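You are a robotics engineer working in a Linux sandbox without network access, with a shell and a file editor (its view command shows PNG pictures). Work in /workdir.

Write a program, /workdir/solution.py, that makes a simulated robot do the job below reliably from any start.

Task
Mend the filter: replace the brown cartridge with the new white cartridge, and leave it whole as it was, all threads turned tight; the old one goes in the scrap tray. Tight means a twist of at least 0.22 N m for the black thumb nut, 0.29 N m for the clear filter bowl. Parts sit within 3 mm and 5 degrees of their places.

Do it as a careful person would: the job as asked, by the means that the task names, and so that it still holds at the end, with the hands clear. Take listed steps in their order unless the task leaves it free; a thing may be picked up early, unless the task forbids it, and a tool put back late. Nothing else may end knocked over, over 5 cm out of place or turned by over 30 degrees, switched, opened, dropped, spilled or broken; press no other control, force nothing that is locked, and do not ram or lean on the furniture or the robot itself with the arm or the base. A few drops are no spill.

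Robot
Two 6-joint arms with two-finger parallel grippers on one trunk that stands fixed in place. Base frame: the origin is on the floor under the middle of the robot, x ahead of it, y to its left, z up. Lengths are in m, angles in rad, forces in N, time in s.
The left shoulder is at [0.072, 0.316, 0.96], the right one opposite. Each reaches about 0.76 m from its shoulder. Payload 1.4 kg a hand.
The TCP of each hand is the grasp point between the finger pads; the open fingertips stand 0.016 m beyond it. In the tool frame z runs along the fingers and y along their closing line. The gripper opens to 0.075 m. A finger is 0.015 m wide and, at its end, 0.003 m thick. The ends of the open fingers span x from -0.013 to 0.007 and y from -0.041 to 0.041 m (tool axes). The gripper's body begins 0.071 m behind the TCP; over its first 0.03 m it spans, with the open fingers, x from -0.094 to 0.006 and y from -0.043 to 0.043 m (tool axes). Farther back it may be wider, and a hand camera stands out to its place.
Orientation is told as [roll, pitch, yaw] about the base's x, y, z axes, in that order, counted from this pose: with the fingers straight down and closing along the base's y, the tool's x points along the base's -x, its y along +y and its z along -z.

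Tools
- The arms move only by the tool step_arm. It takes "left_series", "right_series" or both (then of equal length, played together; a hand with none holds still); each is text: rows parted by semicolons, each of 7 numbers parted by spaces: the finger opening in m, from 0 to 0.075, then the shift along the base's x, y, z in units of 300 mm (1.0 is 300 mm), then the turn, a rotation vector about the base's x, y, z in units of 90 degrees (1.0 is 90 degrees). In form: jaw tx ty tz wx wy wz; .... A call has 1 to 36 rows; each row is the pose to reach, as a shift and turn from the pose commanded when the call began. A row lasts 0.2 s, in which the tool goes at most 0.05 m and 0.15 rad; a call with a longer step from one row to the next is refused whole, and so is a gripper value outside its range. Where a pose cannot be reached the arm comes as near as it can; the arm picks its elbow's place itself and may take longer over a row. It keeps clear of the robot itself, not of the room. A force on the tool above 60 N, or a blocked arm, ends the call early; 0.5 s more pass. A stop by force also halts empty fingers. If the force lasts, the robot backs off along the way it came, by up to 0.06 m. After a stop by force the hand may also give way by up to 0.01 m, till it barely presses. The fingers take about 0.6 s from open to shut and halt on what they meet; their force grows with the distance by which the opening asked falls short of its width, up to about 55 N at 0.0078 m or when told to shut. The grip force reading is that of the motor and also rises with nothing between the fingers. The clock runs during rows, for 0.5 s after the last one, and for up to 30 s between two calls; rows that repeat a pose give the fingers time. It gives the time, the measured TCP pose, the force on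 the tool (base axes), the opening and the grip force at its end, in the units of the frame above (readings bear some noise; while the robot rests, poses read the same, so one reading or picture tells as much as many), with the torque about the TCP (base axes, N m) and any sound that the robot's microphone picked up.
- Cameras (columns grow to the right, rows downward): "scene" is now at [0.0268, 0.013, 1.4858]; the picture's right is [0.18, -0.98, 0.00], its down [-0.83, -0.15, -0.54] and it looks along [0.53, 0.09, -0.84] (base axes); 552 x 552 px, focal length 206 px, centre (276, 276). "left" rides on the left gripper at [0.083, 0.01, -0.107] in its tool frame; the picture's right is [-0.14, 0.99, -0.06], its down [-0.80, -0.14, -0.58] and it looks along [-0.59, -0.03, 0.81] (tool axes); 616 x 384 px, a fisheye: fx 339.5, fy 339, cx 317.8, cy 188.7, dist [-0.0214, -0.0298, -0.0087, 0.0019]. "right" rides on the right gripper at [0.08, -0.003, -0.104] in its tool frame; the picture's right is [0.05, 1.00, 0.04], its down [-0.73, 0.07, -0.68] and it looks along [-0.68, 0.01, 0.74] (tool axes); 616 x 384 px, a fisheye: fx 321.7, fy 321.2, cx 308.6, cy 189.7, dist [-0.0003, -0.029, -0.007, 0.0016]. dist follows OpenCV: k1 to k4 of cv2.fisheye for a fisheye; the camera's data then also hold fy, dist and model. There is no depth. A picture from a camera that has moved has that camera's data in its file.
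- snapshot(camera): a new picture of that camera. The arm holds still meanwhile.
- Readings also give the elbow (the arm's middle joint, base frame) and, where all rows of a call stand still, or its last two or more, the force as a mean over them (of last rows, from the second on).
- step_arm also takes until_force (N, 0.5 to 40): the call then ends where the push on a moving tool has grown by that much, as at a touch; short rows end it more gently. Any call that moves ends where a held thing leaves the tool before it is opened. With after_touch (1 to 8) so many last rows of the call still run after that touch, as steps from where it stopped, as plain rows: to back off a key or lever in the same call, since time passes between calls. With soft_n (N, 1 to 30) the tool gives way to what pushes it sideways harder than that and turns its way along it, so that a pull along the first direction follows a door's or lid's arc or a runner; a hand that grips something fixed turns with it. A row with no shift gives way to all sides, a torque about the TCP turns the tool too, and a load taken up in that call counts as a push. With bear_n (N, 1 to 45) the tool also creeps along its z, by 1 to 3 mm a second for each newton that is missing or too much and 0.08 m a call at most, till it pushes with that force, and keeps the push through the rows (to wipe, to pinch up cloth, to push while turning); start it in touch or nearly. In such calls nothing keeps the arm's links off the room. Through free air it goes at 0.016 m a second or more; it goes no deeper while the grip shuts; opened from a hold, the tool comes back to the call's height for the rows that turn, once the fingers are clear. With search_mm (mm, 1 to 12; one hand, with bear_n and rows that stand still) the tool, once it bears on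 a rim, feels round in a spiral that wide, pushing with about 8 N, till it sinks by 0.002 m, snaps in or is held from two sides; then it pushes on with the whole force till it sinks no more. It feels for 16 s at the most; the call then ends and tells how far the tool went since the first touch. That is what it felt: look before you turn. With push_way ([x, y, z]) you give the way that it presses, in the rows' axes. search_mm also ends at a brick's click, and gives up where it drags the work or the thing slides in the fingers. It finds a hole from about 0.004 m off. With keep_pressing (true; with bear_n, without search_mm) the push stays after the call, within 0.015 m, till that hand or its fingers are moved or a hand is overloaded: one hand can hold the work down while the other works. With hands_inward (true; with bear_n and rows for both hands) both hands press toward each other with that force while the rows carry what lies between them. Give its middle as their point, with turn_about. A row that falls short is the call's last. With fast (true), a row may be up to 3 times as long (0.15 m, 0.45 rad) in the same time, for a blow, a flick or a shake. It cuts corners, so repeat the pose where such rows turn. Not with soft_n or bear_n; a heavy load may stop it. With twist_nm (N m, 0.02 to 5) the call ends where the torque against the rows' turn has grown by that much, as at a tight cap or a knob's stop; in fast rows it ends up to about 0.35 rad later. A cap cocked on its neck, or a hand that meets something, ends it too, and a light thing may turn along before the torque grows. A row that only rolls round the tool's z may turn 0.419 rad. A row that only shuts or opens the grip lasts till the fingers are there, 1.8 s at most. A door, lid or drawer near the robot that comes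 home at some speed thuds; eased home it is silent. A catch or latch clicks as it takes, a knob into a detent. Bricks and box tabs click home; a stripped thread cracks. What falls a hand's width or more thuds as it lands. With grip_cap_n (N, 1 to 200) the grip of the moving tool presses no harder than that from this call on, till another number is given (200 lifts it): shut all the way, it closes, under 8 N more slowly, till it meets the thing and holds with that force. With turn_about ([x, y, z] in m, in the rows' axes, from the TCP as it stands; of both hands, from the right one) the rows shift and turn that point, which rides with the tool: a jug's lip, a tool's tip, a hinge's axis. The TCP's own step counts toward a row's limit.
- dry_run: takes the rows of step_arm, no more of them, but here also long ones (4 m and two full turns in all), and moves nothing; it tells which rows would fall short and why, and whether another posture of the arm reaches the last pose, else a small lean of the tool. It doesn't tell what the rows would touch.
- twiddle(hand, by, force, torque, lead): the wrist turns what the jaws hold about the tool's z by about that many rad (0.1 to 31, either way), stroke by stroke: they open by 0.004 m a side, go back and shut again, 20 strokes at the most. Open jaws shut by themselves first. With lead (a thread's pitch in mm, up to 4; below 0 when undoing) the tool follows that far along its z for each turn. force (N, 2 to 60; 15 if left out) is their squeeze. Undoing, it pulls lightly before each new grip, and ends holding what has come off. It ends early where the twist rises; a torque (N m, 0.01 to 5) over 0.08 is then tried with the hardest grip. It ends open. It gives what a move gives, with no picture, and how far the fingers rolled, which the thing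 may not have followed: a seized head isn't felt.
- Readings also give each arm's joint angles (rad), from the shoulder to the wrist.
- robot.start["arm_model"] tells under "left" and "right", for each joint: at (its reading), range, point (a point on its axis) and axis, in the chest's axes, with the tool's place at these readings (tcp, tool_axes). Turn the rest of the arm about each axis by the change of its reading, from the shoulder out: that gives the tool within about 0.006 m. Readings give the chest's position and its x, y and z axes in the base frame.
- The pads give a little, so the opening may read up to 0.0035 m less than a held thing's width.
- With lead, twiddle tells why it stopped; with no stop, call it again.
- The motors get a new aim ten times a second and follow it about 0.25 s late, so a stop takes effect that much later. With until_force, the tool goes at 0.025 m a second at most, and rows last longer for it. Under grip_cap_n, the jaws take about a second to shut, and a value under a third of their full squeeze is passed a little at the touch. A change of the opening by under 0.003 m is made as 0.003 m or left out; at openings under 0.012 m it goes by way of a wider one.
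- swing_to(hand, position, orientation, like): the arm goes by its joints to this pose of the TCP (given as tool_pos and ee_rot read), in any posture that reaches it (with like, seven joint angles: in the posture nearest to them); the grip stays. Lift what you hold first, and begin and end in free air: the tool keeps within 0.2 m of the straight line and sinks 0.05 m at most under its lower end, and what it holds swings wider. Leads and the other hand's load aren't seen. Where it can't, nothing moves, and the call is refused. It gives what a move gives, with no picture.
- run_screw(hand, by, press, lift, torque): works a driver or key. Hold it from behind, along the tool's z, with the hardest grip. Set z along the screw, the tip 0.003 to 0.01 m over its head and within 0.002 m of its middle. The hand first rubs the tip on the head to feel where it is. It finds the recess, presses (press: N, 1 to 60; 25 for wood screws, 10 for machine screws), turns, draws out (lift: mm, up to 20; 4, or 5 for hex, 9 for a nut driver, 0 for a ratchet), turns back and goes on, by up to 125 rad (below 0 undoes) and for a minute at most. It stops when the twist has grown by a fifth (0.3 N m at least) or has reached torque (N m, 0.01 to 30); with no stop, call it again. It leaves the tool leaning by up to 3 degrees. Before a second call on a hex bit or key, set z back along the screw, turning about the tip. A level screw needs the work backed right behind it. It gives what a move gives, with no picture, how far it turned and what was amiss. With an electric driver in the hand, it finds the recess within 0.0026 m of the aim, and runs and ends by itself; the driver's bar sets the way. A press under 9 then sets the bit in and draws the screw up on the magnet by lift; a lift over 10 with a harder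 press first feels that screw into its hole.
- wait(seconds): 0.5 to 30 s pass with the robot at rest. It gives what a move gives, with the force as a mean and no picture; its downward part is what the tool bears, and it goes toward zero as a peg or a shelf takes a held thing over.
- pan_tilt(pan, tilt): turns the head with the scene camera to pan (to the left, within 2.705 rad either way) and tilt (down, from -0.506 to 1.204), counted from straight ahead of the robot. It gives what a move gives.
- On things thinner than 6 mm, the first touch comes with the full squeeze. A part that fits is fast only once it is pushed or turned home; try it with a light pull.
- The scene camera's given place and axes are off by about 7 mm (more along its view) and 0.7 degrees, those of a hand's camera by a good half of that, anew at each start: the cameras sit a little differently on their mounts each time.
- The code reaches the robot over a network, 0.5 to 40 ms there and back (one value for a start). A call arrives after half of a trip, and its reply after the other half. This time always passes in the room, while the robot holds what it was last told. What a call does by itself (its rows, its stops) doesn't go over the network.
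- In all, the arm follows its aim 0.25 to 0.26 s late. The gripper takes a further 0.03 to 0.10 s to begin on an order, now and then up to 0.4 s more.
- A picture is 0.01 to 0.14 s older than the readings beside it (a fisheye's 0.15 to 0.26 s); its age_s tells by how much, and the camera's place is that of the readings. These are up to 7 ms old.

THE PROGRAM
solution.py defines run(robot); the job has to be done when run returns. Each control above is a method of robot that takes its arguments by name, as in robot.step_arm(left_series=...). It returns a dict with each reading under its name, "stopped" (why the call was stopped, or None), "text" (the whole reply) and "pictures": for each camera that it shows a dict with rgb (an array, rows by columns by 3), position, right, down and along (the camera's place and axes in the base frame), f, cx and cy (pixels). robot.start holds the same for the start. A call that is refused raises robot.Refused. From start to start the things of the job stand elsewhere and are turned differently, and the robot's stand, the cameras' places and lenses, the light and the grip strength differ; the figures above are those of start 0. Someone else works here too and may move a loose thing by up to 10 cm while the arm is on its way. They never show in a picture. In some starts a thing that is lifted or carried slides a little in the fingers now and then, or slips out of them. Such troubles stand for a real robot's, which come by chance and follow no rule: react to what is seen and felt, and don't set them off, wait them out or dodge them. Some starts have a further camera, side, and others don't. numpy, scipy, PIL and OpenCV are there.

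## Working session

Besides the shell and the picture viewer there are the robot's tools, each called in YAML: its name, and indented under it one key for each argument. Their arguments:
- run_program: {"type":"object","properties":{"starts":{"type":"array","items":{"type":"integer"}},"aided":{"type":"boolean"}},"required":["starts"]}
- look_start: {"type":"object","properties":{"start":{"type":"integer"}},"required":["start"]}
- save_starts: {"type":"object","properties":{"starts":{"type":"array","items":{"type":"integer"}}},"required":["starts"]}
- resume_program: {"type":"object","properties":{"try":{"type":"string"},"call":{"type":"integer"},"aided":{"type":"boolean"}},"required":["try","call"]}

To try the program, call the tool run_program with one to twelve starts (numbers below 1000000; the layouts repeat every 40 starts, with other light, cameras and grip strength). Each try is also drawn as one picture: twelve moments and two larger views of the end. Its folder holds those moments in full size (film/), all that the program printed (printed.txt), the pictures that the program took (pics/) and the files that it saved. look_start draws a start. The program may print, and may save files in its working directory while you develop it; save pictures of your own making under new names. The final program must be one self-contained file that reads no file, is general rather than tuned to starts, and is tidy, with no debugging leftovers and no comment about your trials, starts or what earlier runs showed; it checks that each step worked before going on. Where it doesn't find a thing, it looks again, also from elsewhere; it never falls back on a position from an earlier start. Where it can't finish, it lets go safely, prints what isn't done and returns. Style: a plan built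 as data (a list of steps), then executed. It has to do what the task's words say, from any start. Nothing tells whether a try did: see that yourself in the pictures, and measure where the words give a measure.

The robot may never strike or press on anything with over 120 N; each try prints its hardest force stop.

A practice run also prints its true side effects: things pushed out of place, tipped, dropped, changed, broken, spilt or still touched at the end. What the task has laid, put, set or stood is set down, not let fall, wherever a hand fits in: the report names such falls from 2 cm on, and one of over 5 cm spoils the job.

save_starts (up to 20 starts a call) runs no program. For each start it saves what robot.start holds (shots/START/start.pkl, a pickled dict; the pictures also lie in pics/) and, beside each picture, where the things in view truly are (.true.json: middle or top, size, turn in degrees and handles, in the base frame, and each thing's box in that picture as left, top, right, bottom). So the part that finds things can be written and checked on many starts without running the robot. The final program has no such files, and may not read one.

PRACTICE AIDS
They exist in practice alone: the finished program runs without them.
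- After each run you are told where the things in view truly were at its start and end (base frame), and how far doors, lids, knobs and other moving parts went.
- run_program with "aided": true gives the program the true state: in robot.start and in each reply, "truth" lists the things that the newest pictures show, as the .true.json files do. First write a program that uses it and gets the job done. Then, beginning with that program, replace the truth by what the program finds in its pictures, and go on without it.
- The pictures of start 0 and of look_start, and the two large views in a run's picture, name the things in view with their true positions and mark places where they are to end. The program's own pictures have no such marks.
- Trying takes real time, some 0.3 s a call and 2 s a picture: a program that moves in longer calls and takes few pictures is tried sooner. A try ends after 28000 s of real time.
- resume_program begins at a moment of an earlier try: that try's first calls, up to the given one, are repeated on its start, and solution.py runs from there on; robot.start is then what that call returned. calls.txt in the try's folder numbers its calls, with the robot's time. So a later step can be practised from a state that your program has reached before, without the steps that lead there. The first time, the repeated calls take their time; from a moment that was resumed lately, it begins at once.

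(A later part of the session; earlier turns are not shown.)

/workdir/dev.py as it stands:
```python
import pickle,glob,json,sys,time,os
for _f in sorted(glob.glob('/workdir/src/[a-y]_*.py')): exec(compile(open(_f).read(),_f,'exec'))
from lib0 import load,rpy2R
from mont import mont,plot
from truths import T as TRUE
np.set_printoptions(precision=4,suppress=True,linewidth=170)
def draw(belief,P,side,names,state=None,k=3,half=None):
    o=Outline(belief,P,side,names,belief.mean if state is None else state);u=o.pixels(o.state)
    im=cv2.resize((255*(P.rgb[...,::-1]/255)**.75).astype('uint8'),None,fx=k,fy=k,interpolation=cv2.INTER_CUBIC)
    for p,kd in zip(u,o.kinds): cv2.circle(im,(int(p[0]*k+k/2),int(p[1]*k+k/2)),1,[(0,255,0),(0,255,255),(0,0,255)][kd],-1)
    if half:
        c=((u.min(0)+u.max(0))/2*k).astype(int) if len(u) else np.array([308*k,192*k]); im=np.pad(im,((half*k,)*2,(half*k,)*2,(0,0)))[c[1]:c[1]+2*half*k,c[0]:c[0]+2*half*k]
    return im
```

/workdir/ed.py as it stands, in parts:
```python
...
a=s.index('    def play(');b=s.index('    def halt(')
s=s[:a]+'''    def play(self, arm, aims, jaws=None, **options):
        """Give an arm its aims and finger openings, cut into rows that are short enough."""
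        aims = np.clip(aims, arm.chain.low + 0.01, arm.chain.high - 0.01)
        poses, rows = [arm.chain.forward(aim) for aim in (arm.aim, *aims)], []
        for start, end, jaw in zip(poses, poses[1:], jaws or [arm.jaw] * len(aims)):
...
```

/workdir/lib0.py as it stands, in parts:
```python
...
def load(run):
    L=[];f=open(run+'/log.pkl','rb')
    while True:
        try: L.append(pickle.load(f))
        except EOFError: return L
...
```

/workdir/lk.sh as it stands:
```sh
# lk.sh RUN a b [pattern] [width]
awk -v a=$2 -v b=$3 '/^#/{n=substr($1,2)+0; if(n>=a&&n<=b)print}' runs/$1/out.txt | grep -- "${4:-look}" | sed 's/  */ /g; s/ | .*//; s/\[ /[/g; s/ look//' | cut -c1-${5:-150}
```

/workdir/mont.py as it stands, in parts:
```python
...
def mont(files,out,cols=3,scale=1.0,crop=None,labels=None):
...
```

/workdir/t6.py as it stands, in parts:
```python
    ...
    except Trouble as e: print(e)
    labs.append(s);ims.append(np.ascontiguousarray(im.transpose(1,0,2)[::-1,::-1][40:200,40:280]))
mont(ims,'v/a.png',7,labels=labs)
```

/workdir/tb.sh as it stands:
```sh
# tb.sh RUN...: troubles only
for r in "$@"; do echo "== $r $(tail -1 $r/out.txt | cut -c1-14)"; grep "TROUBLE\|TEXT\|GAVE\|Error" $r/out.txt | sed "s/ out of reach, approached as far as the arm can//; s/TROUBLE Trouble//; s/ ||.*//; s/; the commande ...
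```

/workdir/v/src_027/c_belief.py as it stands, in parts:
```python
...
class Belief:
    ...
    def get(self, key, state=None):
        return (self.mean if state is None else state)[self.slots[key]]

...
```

View /workdir/v/a.png

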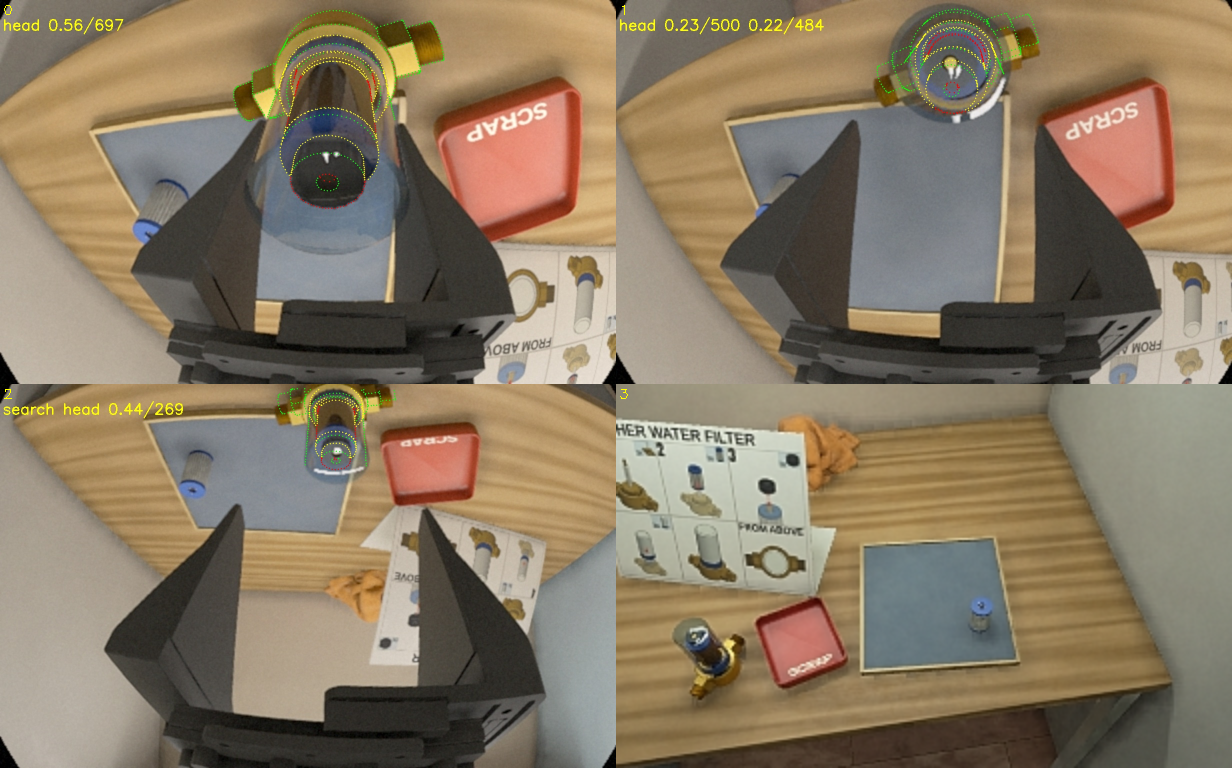

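```bash
cd /workdir
cat scenes.py; python - <<'E'
import json,glob
for f in glob.glob('shots/7/*/*scene.true.json')+glob.glob('shots/7/*scene.true.json'):
    d=json.load(open(f));print([ (t['name'],t.get('centre'),t.get('size'),t.get('yaw'),t.get('foot_top_z')) for t in (d if isinstance(d,list) else d['things']) if 'tray' in t['name'] or 'leaf' in t['name']])
E
sed -i 's/\[40:200,40:280\]))/[50:180,110:330].repeat(2,0).repeat(2,1)))/; s/a.png.,7/a.png'"'"',3/' t6.py; python t6.py 1 21 27 38 5 7 36 37 31 22 25 19 | cut -c1-150
```

```text
from dev import *
class Fake:
    def __init__(s,st): s.start=st
def mkrig(st):
    st=dict(st,pictures={k:dict(v,rgb=np.zeros((4,4,3))) for k,v in st['pictures'].items()});return Rig(Fake(st))
def scenes(pat='runs/02[012]_*',which=-1,only=None):
    for r in sorted(glob.glob(pat),key=lambda r:int(r.split('start')[1])):
        s=int(r.split('start')[1])
        if only and s not in only: continue
        LL=load(r);st=LL[0][2]
        f=[x for x in sorted(glob.glob(r+'/pics/*scene.png')) if not x.endswith('000_scene.png')];L=[x for n,k,x in LL if n=='snapshot' and 'scene' in x['pictures']]
        if not L: continue
        t=TRUE(s%40)
        if s%40==37: t['white cartridge']=dict(centre=[0.106,-0.473,0.769])
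        if s%40==38: t['scrap tray']=dict(centre=[0.454,0.204,0.76])
        P=Picture(dict(L[which]['pictures']['scene'],rgb=cv2.imread(f[which])[...,::-1]))
        last=[x for n,k,x in LL if 'left_joint angles' in x][-1]
        rig=mkrig(st)
        for a in (rig.left,rig.right): a.read(last);cover(P,bulk(a))
        P.rig=rig
        yield s,P,t
[('scrap tray', None, [0.128, 0.155], -98.0, None), ('scrap tray', [0.311, -0.16, 0.754], [0.134, 0.161, 0.027], -98.0, [0.741, 0.768]), ('filter parts tray', [0.236, -0.496, 0.748], [0.283, 0.303, 0.014], -122.0, [0.741, 0.755]), ('filter leaflet', [0.627, -0.265, 0.877], [0.432, 0.198, 0.273], -120.0, [0.741, 1.014])]
1: 0.51/1.20 0.00/0.83 0.03/0.98 [0.416 0.1  ] L 0.41 R 0.54 edge 0.064 [-0.33  1.29] 1.3s
5: 1.19/1.02 0.33/0.94 1.35/1.60 [0.452 0.064] L 0.46 R 0.53 edge 0.101 [-0.13  1.26] 5.7s
7: 0.62/0.45 0.79/0.85 1.45/2.11 [0.428 0.1  ] L 0.42 R 0.54 edge 0.096 [-0.34  1.3 ] 11.0s
19: 0.92/0.68 0.12/0.60 0.44/1.12 [0.488 0.196] L 0.44 R 0.66 edge 0.100 [-0.02  1.56] 4.0s
21: 0.59/1.95 0.00/0.98 0.03/1.19 [0.368 0.088] L 0.37 R 0.50 edge 0.050 [-0.27  1.2 ] 0.5s
22: 0.29/0.56 0.00/0.36 0.34/0.61 [0.38  0.256] L 0.32 R 0.64 edge 0.104 [-0.12  1.66] 3.8s
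25: 0.23/0.28 0.00/0.37 0.37/1.11 [0.368 0.22 ] L 0.32 R 0.60 edge 0.153 [-0.13  1.55] 3.6s
27: 0.45/1.34 0.00/1.08 0.03/1.00 [0.296 0.064] L 0.33 R 0.43 edge 0.084 [-0.17  1.01] 0.6s
31: 0.22/1.70 0.03/0.95 0.03/1.06 [0.284 0.004] L 0.37 R 0.38 edge 0.078 [-0.23  0.88] 0.9s
36: 0.98/0.45 0.23/0.68 1.61/1.91 [0.404 0.016] L 0.45 R 0.47 edge 0.104 [-0.43  1.11] 7.8s
37: 1.17/0.23 0.41/1.07 1.79/1.59 [0.464 0.088] L 0.46 R 0.56 edge 0.100 [-0.4   1.32] 7.9s
38: 0.27/1.20 0.00/0.97 0.24/0.98 [0.356 0.064] L 0.38 R 0.47 edge 0.079 [-0.28  1.13] 0.4s
```

View /workdir/v/a.png

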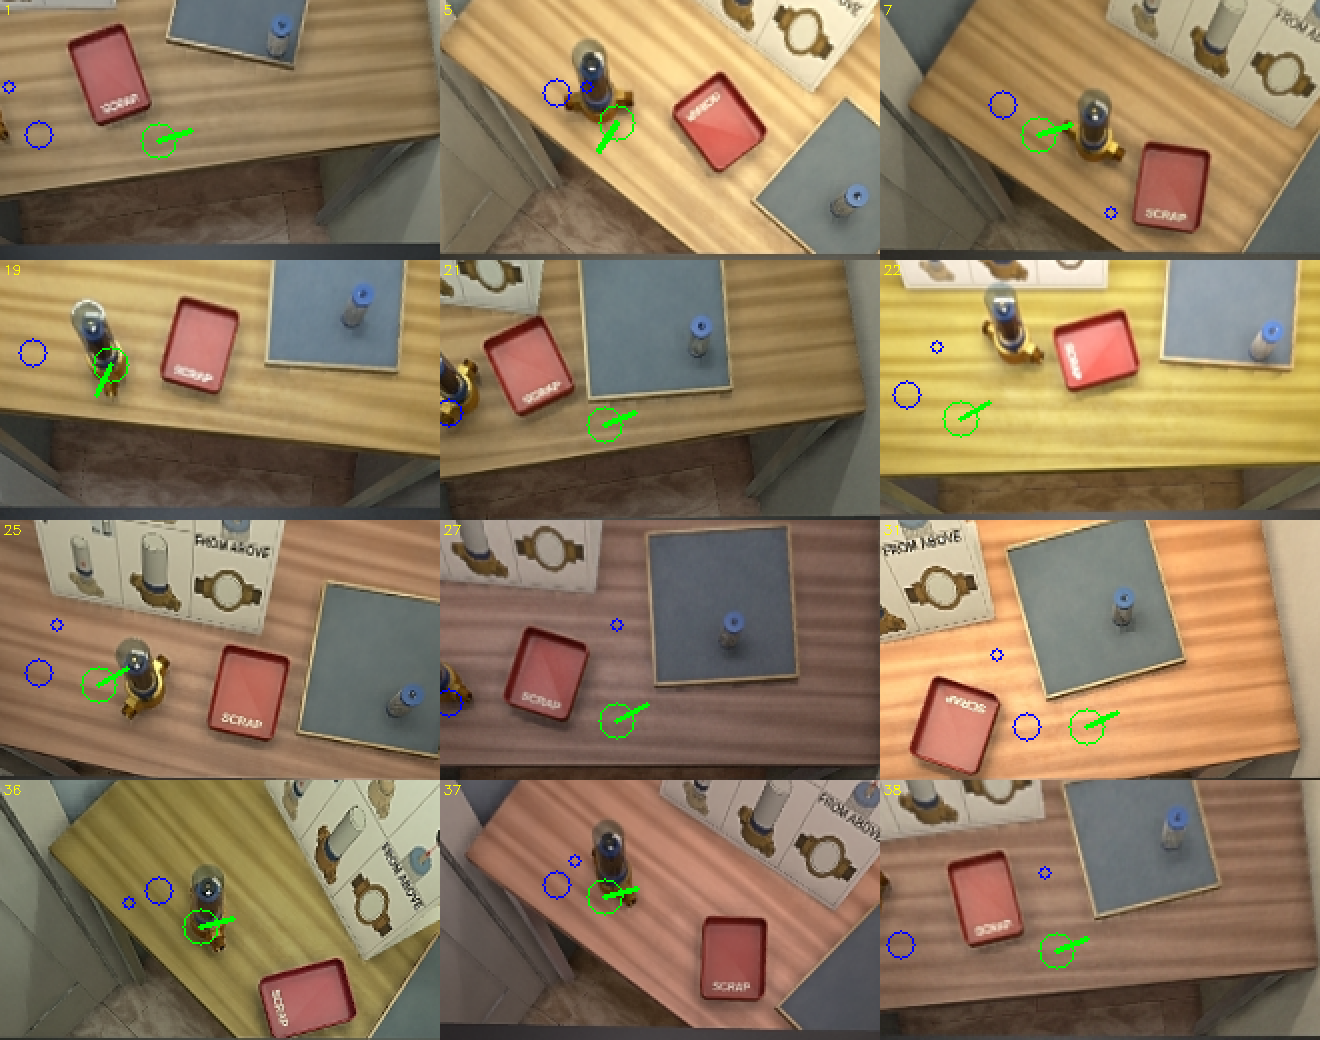

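```bash
cd /workdir && ./lk.sh 027_start7 134 146 "look . nut"; ./lk.sh 027_start7 232 244 "look . nut\|grip"; grep -A12 "^#243.*TROUBLE" runs/027_start7/out.txt | tail -1; grep -B6 "^cv2.error" runs/027_start7/out.txt | head -3 | cut -c1-150; ./lk.sh 027_start5 268 282 "look . nut";  ./lk.sh 027_start5 92 112 "look . bowl"; ./lk.sh 027_start5 375 384 "bowl"; python - <<'E'
import cv2,glob
from mont import mont
ims=[cv2.resize(cv2.imread('runs/027_start%d/fit%04d.jpg'%n),(616,384)) for n in((7,237),(5,377))]
for n in(280,281):
    im=cv2.imread('runs/027_start5/fit%04d.jpg'%n);ims.append(im[100:484,308:924] if n==280 else cv2.resize(im,(616,384)))
mont(ims,'v/a.png',2)
E
```

```text
#146 t364 l nut 0.70/49 [-0.3 -0.1 2.4] hand [3.3 -0.1 -21.4 -0.1 1.4] head [1.1 -3.0 124.7 -8.0 -19.3] || nut [0.426, 0.099, 0.874] y21 t2
#232 t519 l nut 0.61/66 [1.6 0.9 0.4] || nut [0.515, 0.12, 0.748] y-127 t0
#237 t526 l nut 0.32/84 0.32/84 FAIL [0.0 0.0 0.0] || nut [0.515, 0.12, 0.748] y-127 t0
#237 t526 TROUBLE Trouble('the thumb nut is not where it should be') check<seen_grip<straddle<take<start_thread<screw_on || head [0.427, 0.1, 0.798] y
    if search(rig, arm, name):
  File "solution.py", line 581, in __init__
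    keep &= sample(hidden.astype(np.float32), pixels[None])[0] < 0.5
            ~~~~~~^^^^^^^^^^^^^^^^^^^^^^^^^^^^^^^^^^^^^^^^^
#270 t533 l nut 0.61/51 [-0.2 -0.1 0.3] hand [6.5 0.2 -15.7 15.9 -2.5] head [3.5 -0.6 126.1 -7.9 -10.4] || nut [0.469, 0.084, 0.878] y-33 t2
#271 t533 r nut 0.00/0 0.00/0 FAIL [0.0 0.0 0.0] hand [6.5 0.2 -15.7 15.9 -2.6] head [2.7 -1.0 125.6 -6.8 -8.3] || nut [0.469, 0.084, 0.878] y-33 t2
#276 t539 l nut 0.58/51 [-0.1 -0.0 0.1] hand [6.6 0.2 -15.9 15.5 -0.2] head [-0.7 0.7 122.5 -2.0 4.0] || nut [0.466, 0.085, 0.875] y-33 t2
#277 t539 r nut 0.00/0 0.00/0 FAIL [0.0 0.0 0.0] hand [6.6 0.2 -15.9 15.5 -0.1] head [-1.0 0.5 122.3 -1.8 5.6] || nut [0.466, 0.085, 0.875] y-33 t2
#280 t546 l nut 0.70/51 [-0.2 -0.1 0.4] hand [6.8 0.1 -16.3 15.6 3.5] head [2.6 5.3 116.2 16.0 -7.5] || nut [0.469, 0.09, 0.87] y-112 t1
#281 t546 r nut 0.92/17 [0.5 -0.0 0.0] hand [6.9 0.0 -16.4 14.1 3.7] head [3.2 5.2 117.0 13.7 -7.7] || nut [0.469, 0.09, 0.87] y-112 t1
#102 t192 l bowl 0.52/93 0.58/93 [-1.0 0.6 -2.6] hand [3.9 0.6 -77.7 0.2 0.8] head [-3.2 1.5 61.2 -3.8 3.6] || bowl [0.47, 0.086, 0.85] y-113 t0
#105 t197 l bowl 0.63/209 [-1.4 -0.6 4.1] hand [5.0 0.1 -81.6 1.3 7.2] head [1.4 1.1 128.3 -9.1 2.8] || bowl [0.472, 0.085, 0.922] y-113 t0
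#107 t201 l bowl 0.67/232 [0.0 0.0 0.4] hand [5.0 0.1 -82.0 0.6 6.2] head [56.7 103.8 17.0 -6.4 5.8] || bowl [0.526, 0.187, 0.812] y-115 t1
#375 t760 STEP 11 screw the bowl on tight real 1478 cpu 67 size 1.030 table 0.7538
#375 t760 choose_grip bowl -> [1.2595 0. ]
#377 t764 l bowl 0.05/198 0.59/197 [-1.3 55.2 -0.1] || bowl [0.473, 0.205, 0.795] y-113 t0
#377 t764 TROUBLE Trouble('the bowl has moved') seen_grip<straddle<take<start_thread<screw_on || head [0.463, 0.088, 0.803] y-32 t0
#383 t773 search l bowl True 42 first 0.70/143 top 0.70/143 0.36/34 0.34/34 0.29/140 table [0.458 0.207 0. 0. 0. -0. ] || bowl [0.473, 0.205, 0.795] y
```

View /workdir/v/a.png

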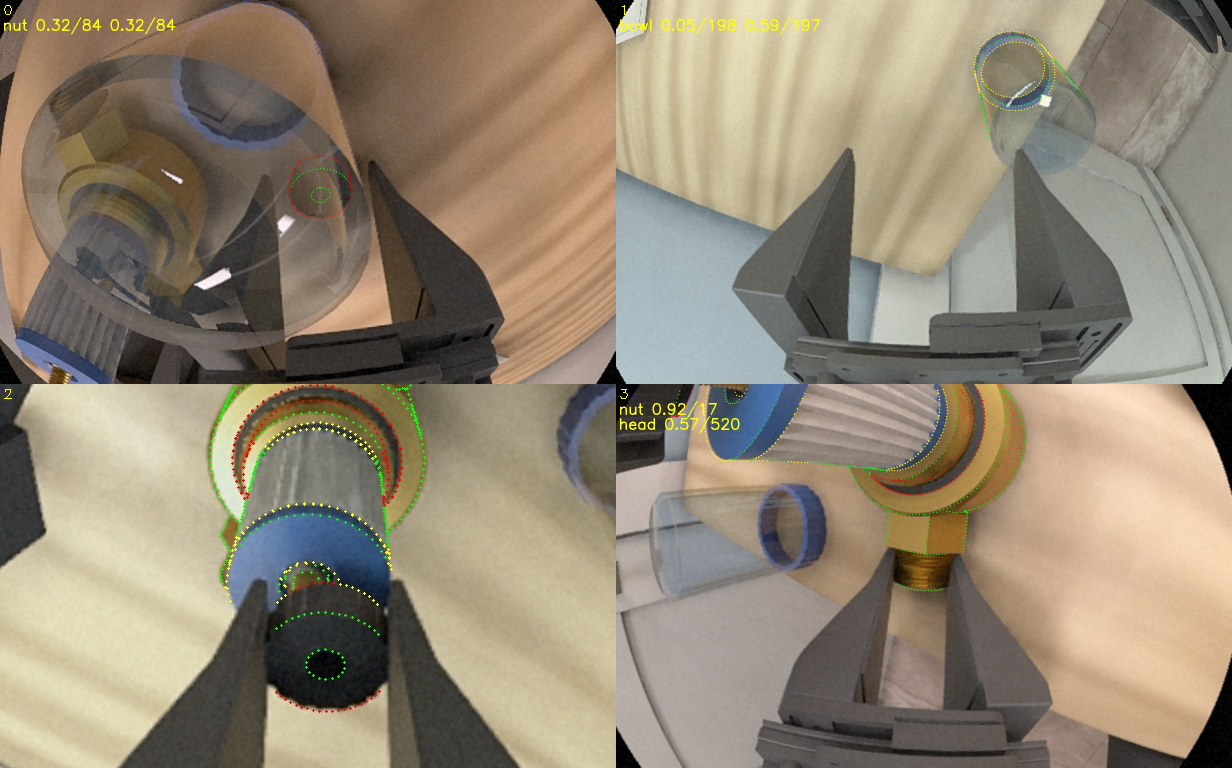

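```bash
cd /workdir && ls && wc -l src/*.py && cat src/a_base.py src/b_model.py
```

```text
an1.py
an2.py
ba.py
ba2.py
blob.py
build.py
dev.py
devlib.py
e1.py
e2.py
e3.py
e4.py
e5.py
e6.py
ed.py
fing.py
fing2.py
geo.py
jl.py
lg.py
lib0.py
lint.py
lk.sh
mont.py
pics
q1.py
q2.py
q3.py
q4.py
q5.py
replay.py
res.py
runs
scenes.py
shots
sm.sh
solution.py
src
st.py
start0
sub.py
summ.py
t1.py
t2.py
t3.py
t4.py
t5.py
t6.py
tb.sh
top.py
trace.py
truths.py
tune.py
v
x1.py
   202 src/a_base.py
   154 src/b_model.py
   175 src/c_belief.py
   141 src/d_sight.py
   197 src/e_arm.py
   169 src/f_bench.py
   149 src/g_room.py
   206 src/h_plan.py
   205 src/i_look.py
   200 src/j_carry.py
   166 src/k_screw.py
   214 src/l_steps.py
    41 src/m_run.py
     7 src/z_run.py
  2226 total
import re
from collections import namedtuple
from copy import deepcopy
from functools import lru_cache

import cv2
import numpy as np
from scipy.spatial.transform import Rotation

UP = np.array([0.0, 0.0, 1.0])
EYE = np.eye(3)
FINGERS_DOWN = np.diag([-1.0, 1.0, -1.0])
JOINTS = [0, 1, 3, 4, 5, 6]  # the readings list one joint that does not move
OPEN = 0.075
PLATE = np.array([0.152, 0.405, 0.9])  # the front left corner of the plate that bears the arms


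class Trouble(Exception):
    """A step did not have the effect that it should have."""


# --------------------------------------------------------------------------
# Geometry
# --------------------------------------------------------------------------

def turn(vector):
    """The rotation matrix of a rotation vector."""
    return cv2.Rodrigues(np.asarray(vector, float))[0]


def turn_vector(matrix):
    return Rotation.from_matrix(matrix).as_rotvec()


def frame(rotation=EYE, position=(0.0, 0.0, 0.0)):
    pose = np.eye(4)
    pose[:3, :3], pose[:3, 3] = rotation, position
    return pose


def nudge(six):
    """The pose of a shift and a rotation vector."""
    return frame(turn(six[3:]), six[:3])


def inverse(pose):
    return frame(pose[:3, :3].T, -pose[:3, :3].T @ pose[:3, 3])


def apply(pose, points):
    return np.asarray(points) @ pose[:3, :3].T + pose[:3, 3]


def offset(start, end):
    """The shift and the rotation vector from one pose to another, in the base's axes."""
    return np.r_[end[:3, 3] - start[:3, 3], turn_vector(end[:3, :3] @ start[:3, :3].T)]


def between(start, end, share):
    way = offset(start, end) * share
    return frame(turn(way[3:]) @ start[:3, :3], start[:3, 3] + way[:3])


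def shifted(pose, shift):
    return frame(pose[:3, :3], pose[:3, 3] + shift)


def spun(pose, centre, angle, axis=UP):
    """The pose turned about a line through centre."""
    rotation = turn(axis * angle)
    return frame(rotation, centre - rotation @ centre) @ pose


def pointing(yaw, pitch=0.0):
    """Tool axes with the fingers down, then tipped outward by pitch, then yawed."""
    return turn(UP * yaw) @ turn([0, -pitch, 0]) @ FINGERS_DOWN


def heading(vector):
    return np.arctan2(vector[1], vector[0])


def yaw_of(tool):
    return heading(np.cross(tool[:3, 1], UP))


def level(angle):
    """The level direction with this heading."""
    return np.array([np.cos(angle), np.sin(angle), 0.0])


def wrapped(angle, period=2 * np.pi):
    return (angle + period / 2) % period - period / 2


def norm(vectors):
    return np.linalg.norm(vectors, axis=-1)


def unit(vectors):
    return vectors / (norm(vectors)[..., None] + 1e-12)


class Chain:
    """The kinematics of one arm."""

    def __init__(self, start, side):
        model, chest = start["arm_model"][side], np.array(start["chest position"])
        self.at = np.array(model["at"])[JOINTS]
        self.low, self.high = np.array(model["range"])[JOINTS].T
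        self.points = np.array(model["point"])[JOINTS] + chest
        self.axes = unit(np.array(model["axis"])[JOINTS])
        self.tool = frame(turn(turn_vector(np.array(model["tool_axes"]).T)), model["tcp"] + chest)
        self.base = self.points[0]

    def links(self, joints):
        """The tool pose, and a point on and the direction of each joint's axis."""
        rotation, shift = EYE, np.zeros(3)
        points, axes = np.empty((6, 3)), np.empty((6, 3))
        for i in range(6):
            points[i], axes[i] = rotation @ self.points[i] + shift, rotation @ self.axes[i]
            rotation = rotation @ turn(self.axes[i] * (joints[i] - self.at[i]))
            shift = points[i] - rotation @ self.points[i]
        return frame(rotation, shift) @ self.tool, points, axes

    def forward(self, joints):
        return self.links(joints)[0]

    def jacobian(self, joints):
        pose, points, axes = self.links(joints)
        return np.vstack([np.cross(axes, pose[:3, 3] - points).T, axes.T])

    def solve(self, pose, joints=None):
        """The joints that give a tool pose, or None where it is out of reach."""
        if joints is None:
            joints = np.array([heading(pose[:3, 3] - self.base) * self.axes[0, 2], 0.7, 1.6, 0.7, 1.57, 0.0])
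        scale = np.repeat([1.0, 0.3], 3)
        for _ in range(25):
            now = self.forward(joints)
            error = scale * offset(now, pose)
            if norm(error) < 1e-5:
                return joints
            slope = scale[:, None] * self.jacobian(joints)
            step = np.linalg.solve(slope.T @ slope + 1e-5 * np.eye(6), slope.T @ error)
            joints = np.clip(joints + step * min(1, 0.5 / np.abs(step).max()), self.low, self.high)
        return None

    def weight_torques(self, joints):
        """Roughly what the arm's own weight puts on each joint."""
        pose, points, axes = self.links(joints)
        lever = np.cross(axes, UP)
        masses = [(1.0, points[2], 2), (1.2, points[3], 3), (0.9, apply(pose, [-0.044, 0, -0.12]), 5)]
        return sum(9.8 * mass * ((at - points) * lever).sum(1) * (np.arange(6) < borne_by)
                   for mass, at, borne_by in masses)


class Picture:
    """A camera's picture with its lens model."""

    def __init__(self, data):
        self.rgb = np.asarray(data["rgb"], np.float32)
        axes = np.array([data["right"], data["down"], data["along"]]).T
        self.pose = frame(turn(turn_vector(axes)), data["position"])
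        self.focal = np.array([data["f"], data.get("fy", data["f"])])
        self.centre = np.array([data["cx"], data["cy"]]) - 0.5
        self.dist = data["dist"] if data.get("model") == "fisheye" else None
        self.covered = np.zeros(self.rgb.shape[:2], np.uint8)  # where the robot is in the way
        self.tone = cv2.GaussianBlur(np.log(self.rgb + 25), (0, 0), 0.7)

    def _stretch(self, angle):
        return 1 + sum(k * angle ** (2 * i + 2) for i, k in enumerate(self.dist))

    def pixels(self, points):
        """Where points, given in the camera's axes, show."""
        if self.dist is None:
            return self.centre + self.focal * points[..., :2] / np.maximum(points[..., 2:], 1e-3)
        off_axis = norm(points[..., :2]) + 1e-12
        angle = np.minimum(np.arctan2(off_axis, points[..., 2]), 1.4)
        return self.centre + self.focal * points[..., :2] * (angle * self._stretch(angle) / off_axis)[..., None]

    def rays(self, pixels):
        """The lines of sight through pixels, in the camera's axes."""
        flat = (np.asarray(pixels, float) - self.centre) / self.focal
        radius = norm(flat) + 1e-12
        angle = np.arctan(radius)
        if self.dist is not None:
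            for _ in range(8):
                angle = np.minimum(radius / self._stretch(angle), 1.4)
        return np.concatenate([flat * (np.sin(angle) / radius)[..., None], np.cos(angle)[..., None]], -1)

    def shows(self, pixels, margin=4):
        size = np.array(self.rgb.shape[1::-1])
        inside = np.all((pixels >= margin) & (pixels <= size - 1 - margin), axis=-1)
        return inside & (self.dist is None or norm((pixels - self.centre) / self.focal) < 0.95)


def sample(image, pixels):
    """The image's values at a two-dimensional array of pixel positions."""
    pixels = np.asarray(pixels, np.float32)
    return cv2.remap(image, pixels[..., 0], pixels[..., 1], cv2.INTER_LINEAR, borderMode=cv2.BORDER_REPLICATE)


# --------------------------------------------------------------------------
# Shapes of the parts (in m at nominal size, z from each part's foot)
# --------------------------------------------------------------------------

NOTHING, BRASS, BLUE, BLACK, BROWN, WHITE, GLASS = range(7)
ALONG_PORTS = frame(np.array([[0.0, 0, 1], [1, 0, 0], [0, 1, 0]]), [0, 0, 0.016])

# A round or six-sided prism along the z of its own frame.
Solid = namedtuple("Solid", "colour radius low high bore sides frame", defaults=(0.0, 0, np.eye(4)))


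def cartridge(colour):
    return [Solid(BLUE, 0.0193, 0.0, 0.0051, 0.007), Solid(colour, 0.0192, 0.0051, 0.053),
            Solid(BLUE, 0.0193, 0.053, 0.0581, 0.007)]


SHAPES = {
    "head": [Solid(BRASS, 0.0343, 0.0, 0.0331), Solid(BLACK, 0.027, 0.0331, 0.0334), Solid(BRASS, 0.0221, 0.0334, 0.0446),
             Solid(WHITE, 0.0051, 0.0446, 0.1015), Solid(BRASS, 0.003, 0.1015, 0.1137)],
    "ports": [Solid(BRASS, 0.0179, 0.032, 0.0484, 0, 6, ALONG_PORTS),
              Solid(BRASS, 0.0179, -0.0484, -0.032, 0, 6, ALONG_PORTS),
              Solid(BRASS, 0.0122, 0.0484, 0.0644, 0, 0, ALONG_PORTS),
              Solid(BRASS, 0.0122, -0.0644, -0.0484, 0, 0, ALONG_PORTS)],
    "old": cartridge(BROWN),
    "new": cartridge(WHITE),
    "nut": [Solid(BLACK, 0.009, 0.0, 0.0039), Solid(BLACK, 0.0133, 0.0039, 0.0143, 0.004)],
    "bowl": [Solid(BLUE, 0.0283, 0.0, 0.015, 0.0245), Solid(GLASS, 0.0279, 0.015, 0.093)],
}
TITLES = {"head": "filter", "old": "brown cartridge", "new": "white cartridge", "nut": "thumb nut", "bowl": "bowl"}

# The outline of a finger as its hand's camera sees it (tool axes, y from the pad).
FINGER_BACK = np.array([[0.0055, 0.0029, 0.0165], [0.0058, 0.0075, -0.0109],
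                        [0.0063, 0.0230, -0.0489], [0.0064, 0.0244, -0.0565]])
FINGER_PAD = np.array([[0.0055, 0.0, 0.0165], [-0.0055, 0.0, 0.0165],
                       [-0.0263, 0.0005, -0.0075], [-0.0491, 0.0023, -0.0325]])
FINGER_ROOT = np.array([[x, y, z] for x in (0.007, -0.1) for y in (0.0, 0.024) for z in (-0.05, -0.068)])
RAIL = np.array([[x, y, z] for x in (0.009, -0.1) for y in (-0.045, 0.0, 0.045) for z in (-0.056, -0.09)])

Edges = namedtuple("Edges", "owner points tangents")


def length(name):
    return SHAPES[name][-1].high


def line_samples(start, end, spacing):
    count = max(1, int(round(norm(end - start) / spacing)))
    steps = (np.arange(count)[:, None] + 0.5) / count
    return start + steps * (end - start), np.tile(unit(end - start), (count, 1))


def solid_edges(solid, eye, spacing):
    """Points and tangents on a solid's rims and on its outline as seen from eye."""
    pieces = []
    if solid.sides:
        angles = np.arange(solid.sides + 1) * 2 * np.pi / solid.sides
    else:
        eye = apply(inverse(solid.frame), eye)
        reach = norm(eye[:2])
        angles = heading(eye) + np.arccos(min(1.0, solid.radius / reach)) * np.array([-1, 1])
    corners = solid.radius * np.c_[np.cos(angles), np.sin(angles), 0 * angles]
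    for corner in corners[:solid.sides or 2]:
        pieces.append(line_samples(corner + UP * solid.low, corner + UP * solid.high, spacing))
    for height in () if solid.colour == GLASS else (solid.low, solid.high):
        if solid.sides:
            pieces += [line_samples(a + UP * height, b + UP * height, spacing) for a, b in zip(corners, corners[1:])]
            continue
        for radius in filter(None, (solid.radius, solid.bore)):
            around = np.linspace(0, 2 * np.pi, max(8, int(2 * np.pi * radius / spacing)), endpoint=False)
            ring = np.c_[np.cos(around), np.sin(around), 0 * around]
            pieces.append((ring * radius + UP * height, np.cross(UP, ring)))
    points, tangents = map(np.vstack, zip(*pieces))
    return apply(solid.frame, points), tangents @ solid.frame[:3, :3].T


def solid_hits(solid, eye, rays):
    """How far along each ray from eye the solid is met, inf where it is not."""
    eye, rays = apply(inverse(solid.frame), eye), rays @ solid.frame[:3, :3] + 1e-12
    nearest = np.full(len(rays), np.inf)
    angles = (np.arange(solid.sides) + 0.5) * 2 * np.pi / max(solid.sides, 1)
    normals = np.c_[np.cos(angles), np.sin(angles)]
    apothem = solid.radius * np.cos(np.pi / solid.sides) if solid.sides else solid.radius

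    def width(at):
        return (at[:, :2] @ normals.T).max(1) if solid.sides else norm(at[:, :2])

    depths = [(height - eye[2]) / rays[:, 2] for height in (solid.low, solid.high)]
    depths += [(apothem - eye[:2] @ normal) / (rays[:, :2] @ normal) for normal in normals]
    if not solid.sides:
        a, b = (rays[:, :2] ** 2).sum(1), rays[:, :2] @ eye[:2]
        for radius, side in ((solid.radius, -1), (solid.bore, 1)):
            square = b * b - a * (eye[:2] @ eye[:2] - radius ** 2)
            depths.append(np.where(square > 0, (side * np.sqrt(np.abs(square)) - b) / a, -1))
    for depth in depths:
        at = eye + rays * depth[:, None]
        across = width(at)
        on = ((depth > 0) & (across <= apothem + 1e-7) & (across >= solid.bore - 1e-7)
              & (at[:, 2] >= solid.low - 1e-7) & (at[:, 2] <= solid.high + 1e-7))
        nearest = np.where(on, np.minimum(nearest, depth), nearest)
    return nearest


def cast(placed, rays):
    """The depth and colour of what each ray meets; placed maps parts into the camera's axes."""
    depth, colour = np.full(len(rays), np.inf), np.full(len(rays), NOTHING)
    for name, pose in placed.items():
        back = np.linalg.inv(pose)
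        for solid in SHAPES[name]:
            if solid.colour != GLASS:
                hit = solid_hits(solid, back[:3, 3], rays @ back[:3, :3].T)
                colour[hit < depth] = solid.colour
                depth = np.minimum(depth, hit)
    return depth, colour


def part_edges(names, placed, focal):
    """Those edges of some parts that no part hides, about three pixels apart."""
    found = []
    for owner, name in enumerate(names):
        pose = placed[name]
        eye = np.linalg.inv(pose)[:3, 3]
        for solid in SHAPES[name]:
            points, tangents = solid_edges(solid, eye, 3 * norm(eye) / focal)
            found.append((np.full(len(points), owner), points, tangents, apply(pose, points)))
    owner, points, tangents, seen = map(np.concatenate, zip(*found))
    visible = cast(placed, unit(seen))[0] > norm(seen) - 0.0012
    return Edges(owner[visible], points[visible], tangents[visible])


def finger_points(points, side, gap):
    return (points + [0, gap / 2, 0]) * [1, side, 1]


def finger_edges(gap):
    lines = [finger_points(outline, side, gap) for side in (1, -1)
             for outline in (FINGER_BACK, FINGER_PAD[1:], np.array([FINGER_BACK[0], FINGER_PAD[0]]))]
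    pieces = [line_samples(a, b, 0.0015) for line in lines for a, b in zip(line, line[1:])]
    points, tangents = map(np.vstack, zip(*pieces))
    return Edges(np.zeros(len(points), int), points, tangents)


def hand_mask(picture, tool, gap, grow):
    """The pixels that a gripper covers; tool is its pose in the camera's axes."""
    mask = np.zeros(picture.rgb.shape[:2], np.uint8)
    tip = np.vstack([FINGER_BACK[:2], FINGER_PAD[:3], FINGER_BACK[1] * [1, 0, 1]])
    wedge = np.vstack([FINGER_BACK[1:], FINGER_PAD[2:], FINGER_BACK[1:] * [1, 0, 1]])
    blocks = [finger_points(block, side, gap) for side in (1, -1) for block in (tip, wedge, FINGER_ROOT)]
    for block in blocks + [RAIL]:
        seen = apply(tool, (block[:, None] + block[None]).reshape(-1, 3) / 2)
        if seen[:, 2].min() > 0:
            cv2.fillConvexPoly(mask, cv2.convexHull(picture.pixels(seen).round().astype(np.int32)), 1)
    return cv2.dilate(mask, cv2.getStructuringElement(cv2.MORPH_ELLIPSE, (2 * grow + 1, 2 * grow + 1))) > 0
```

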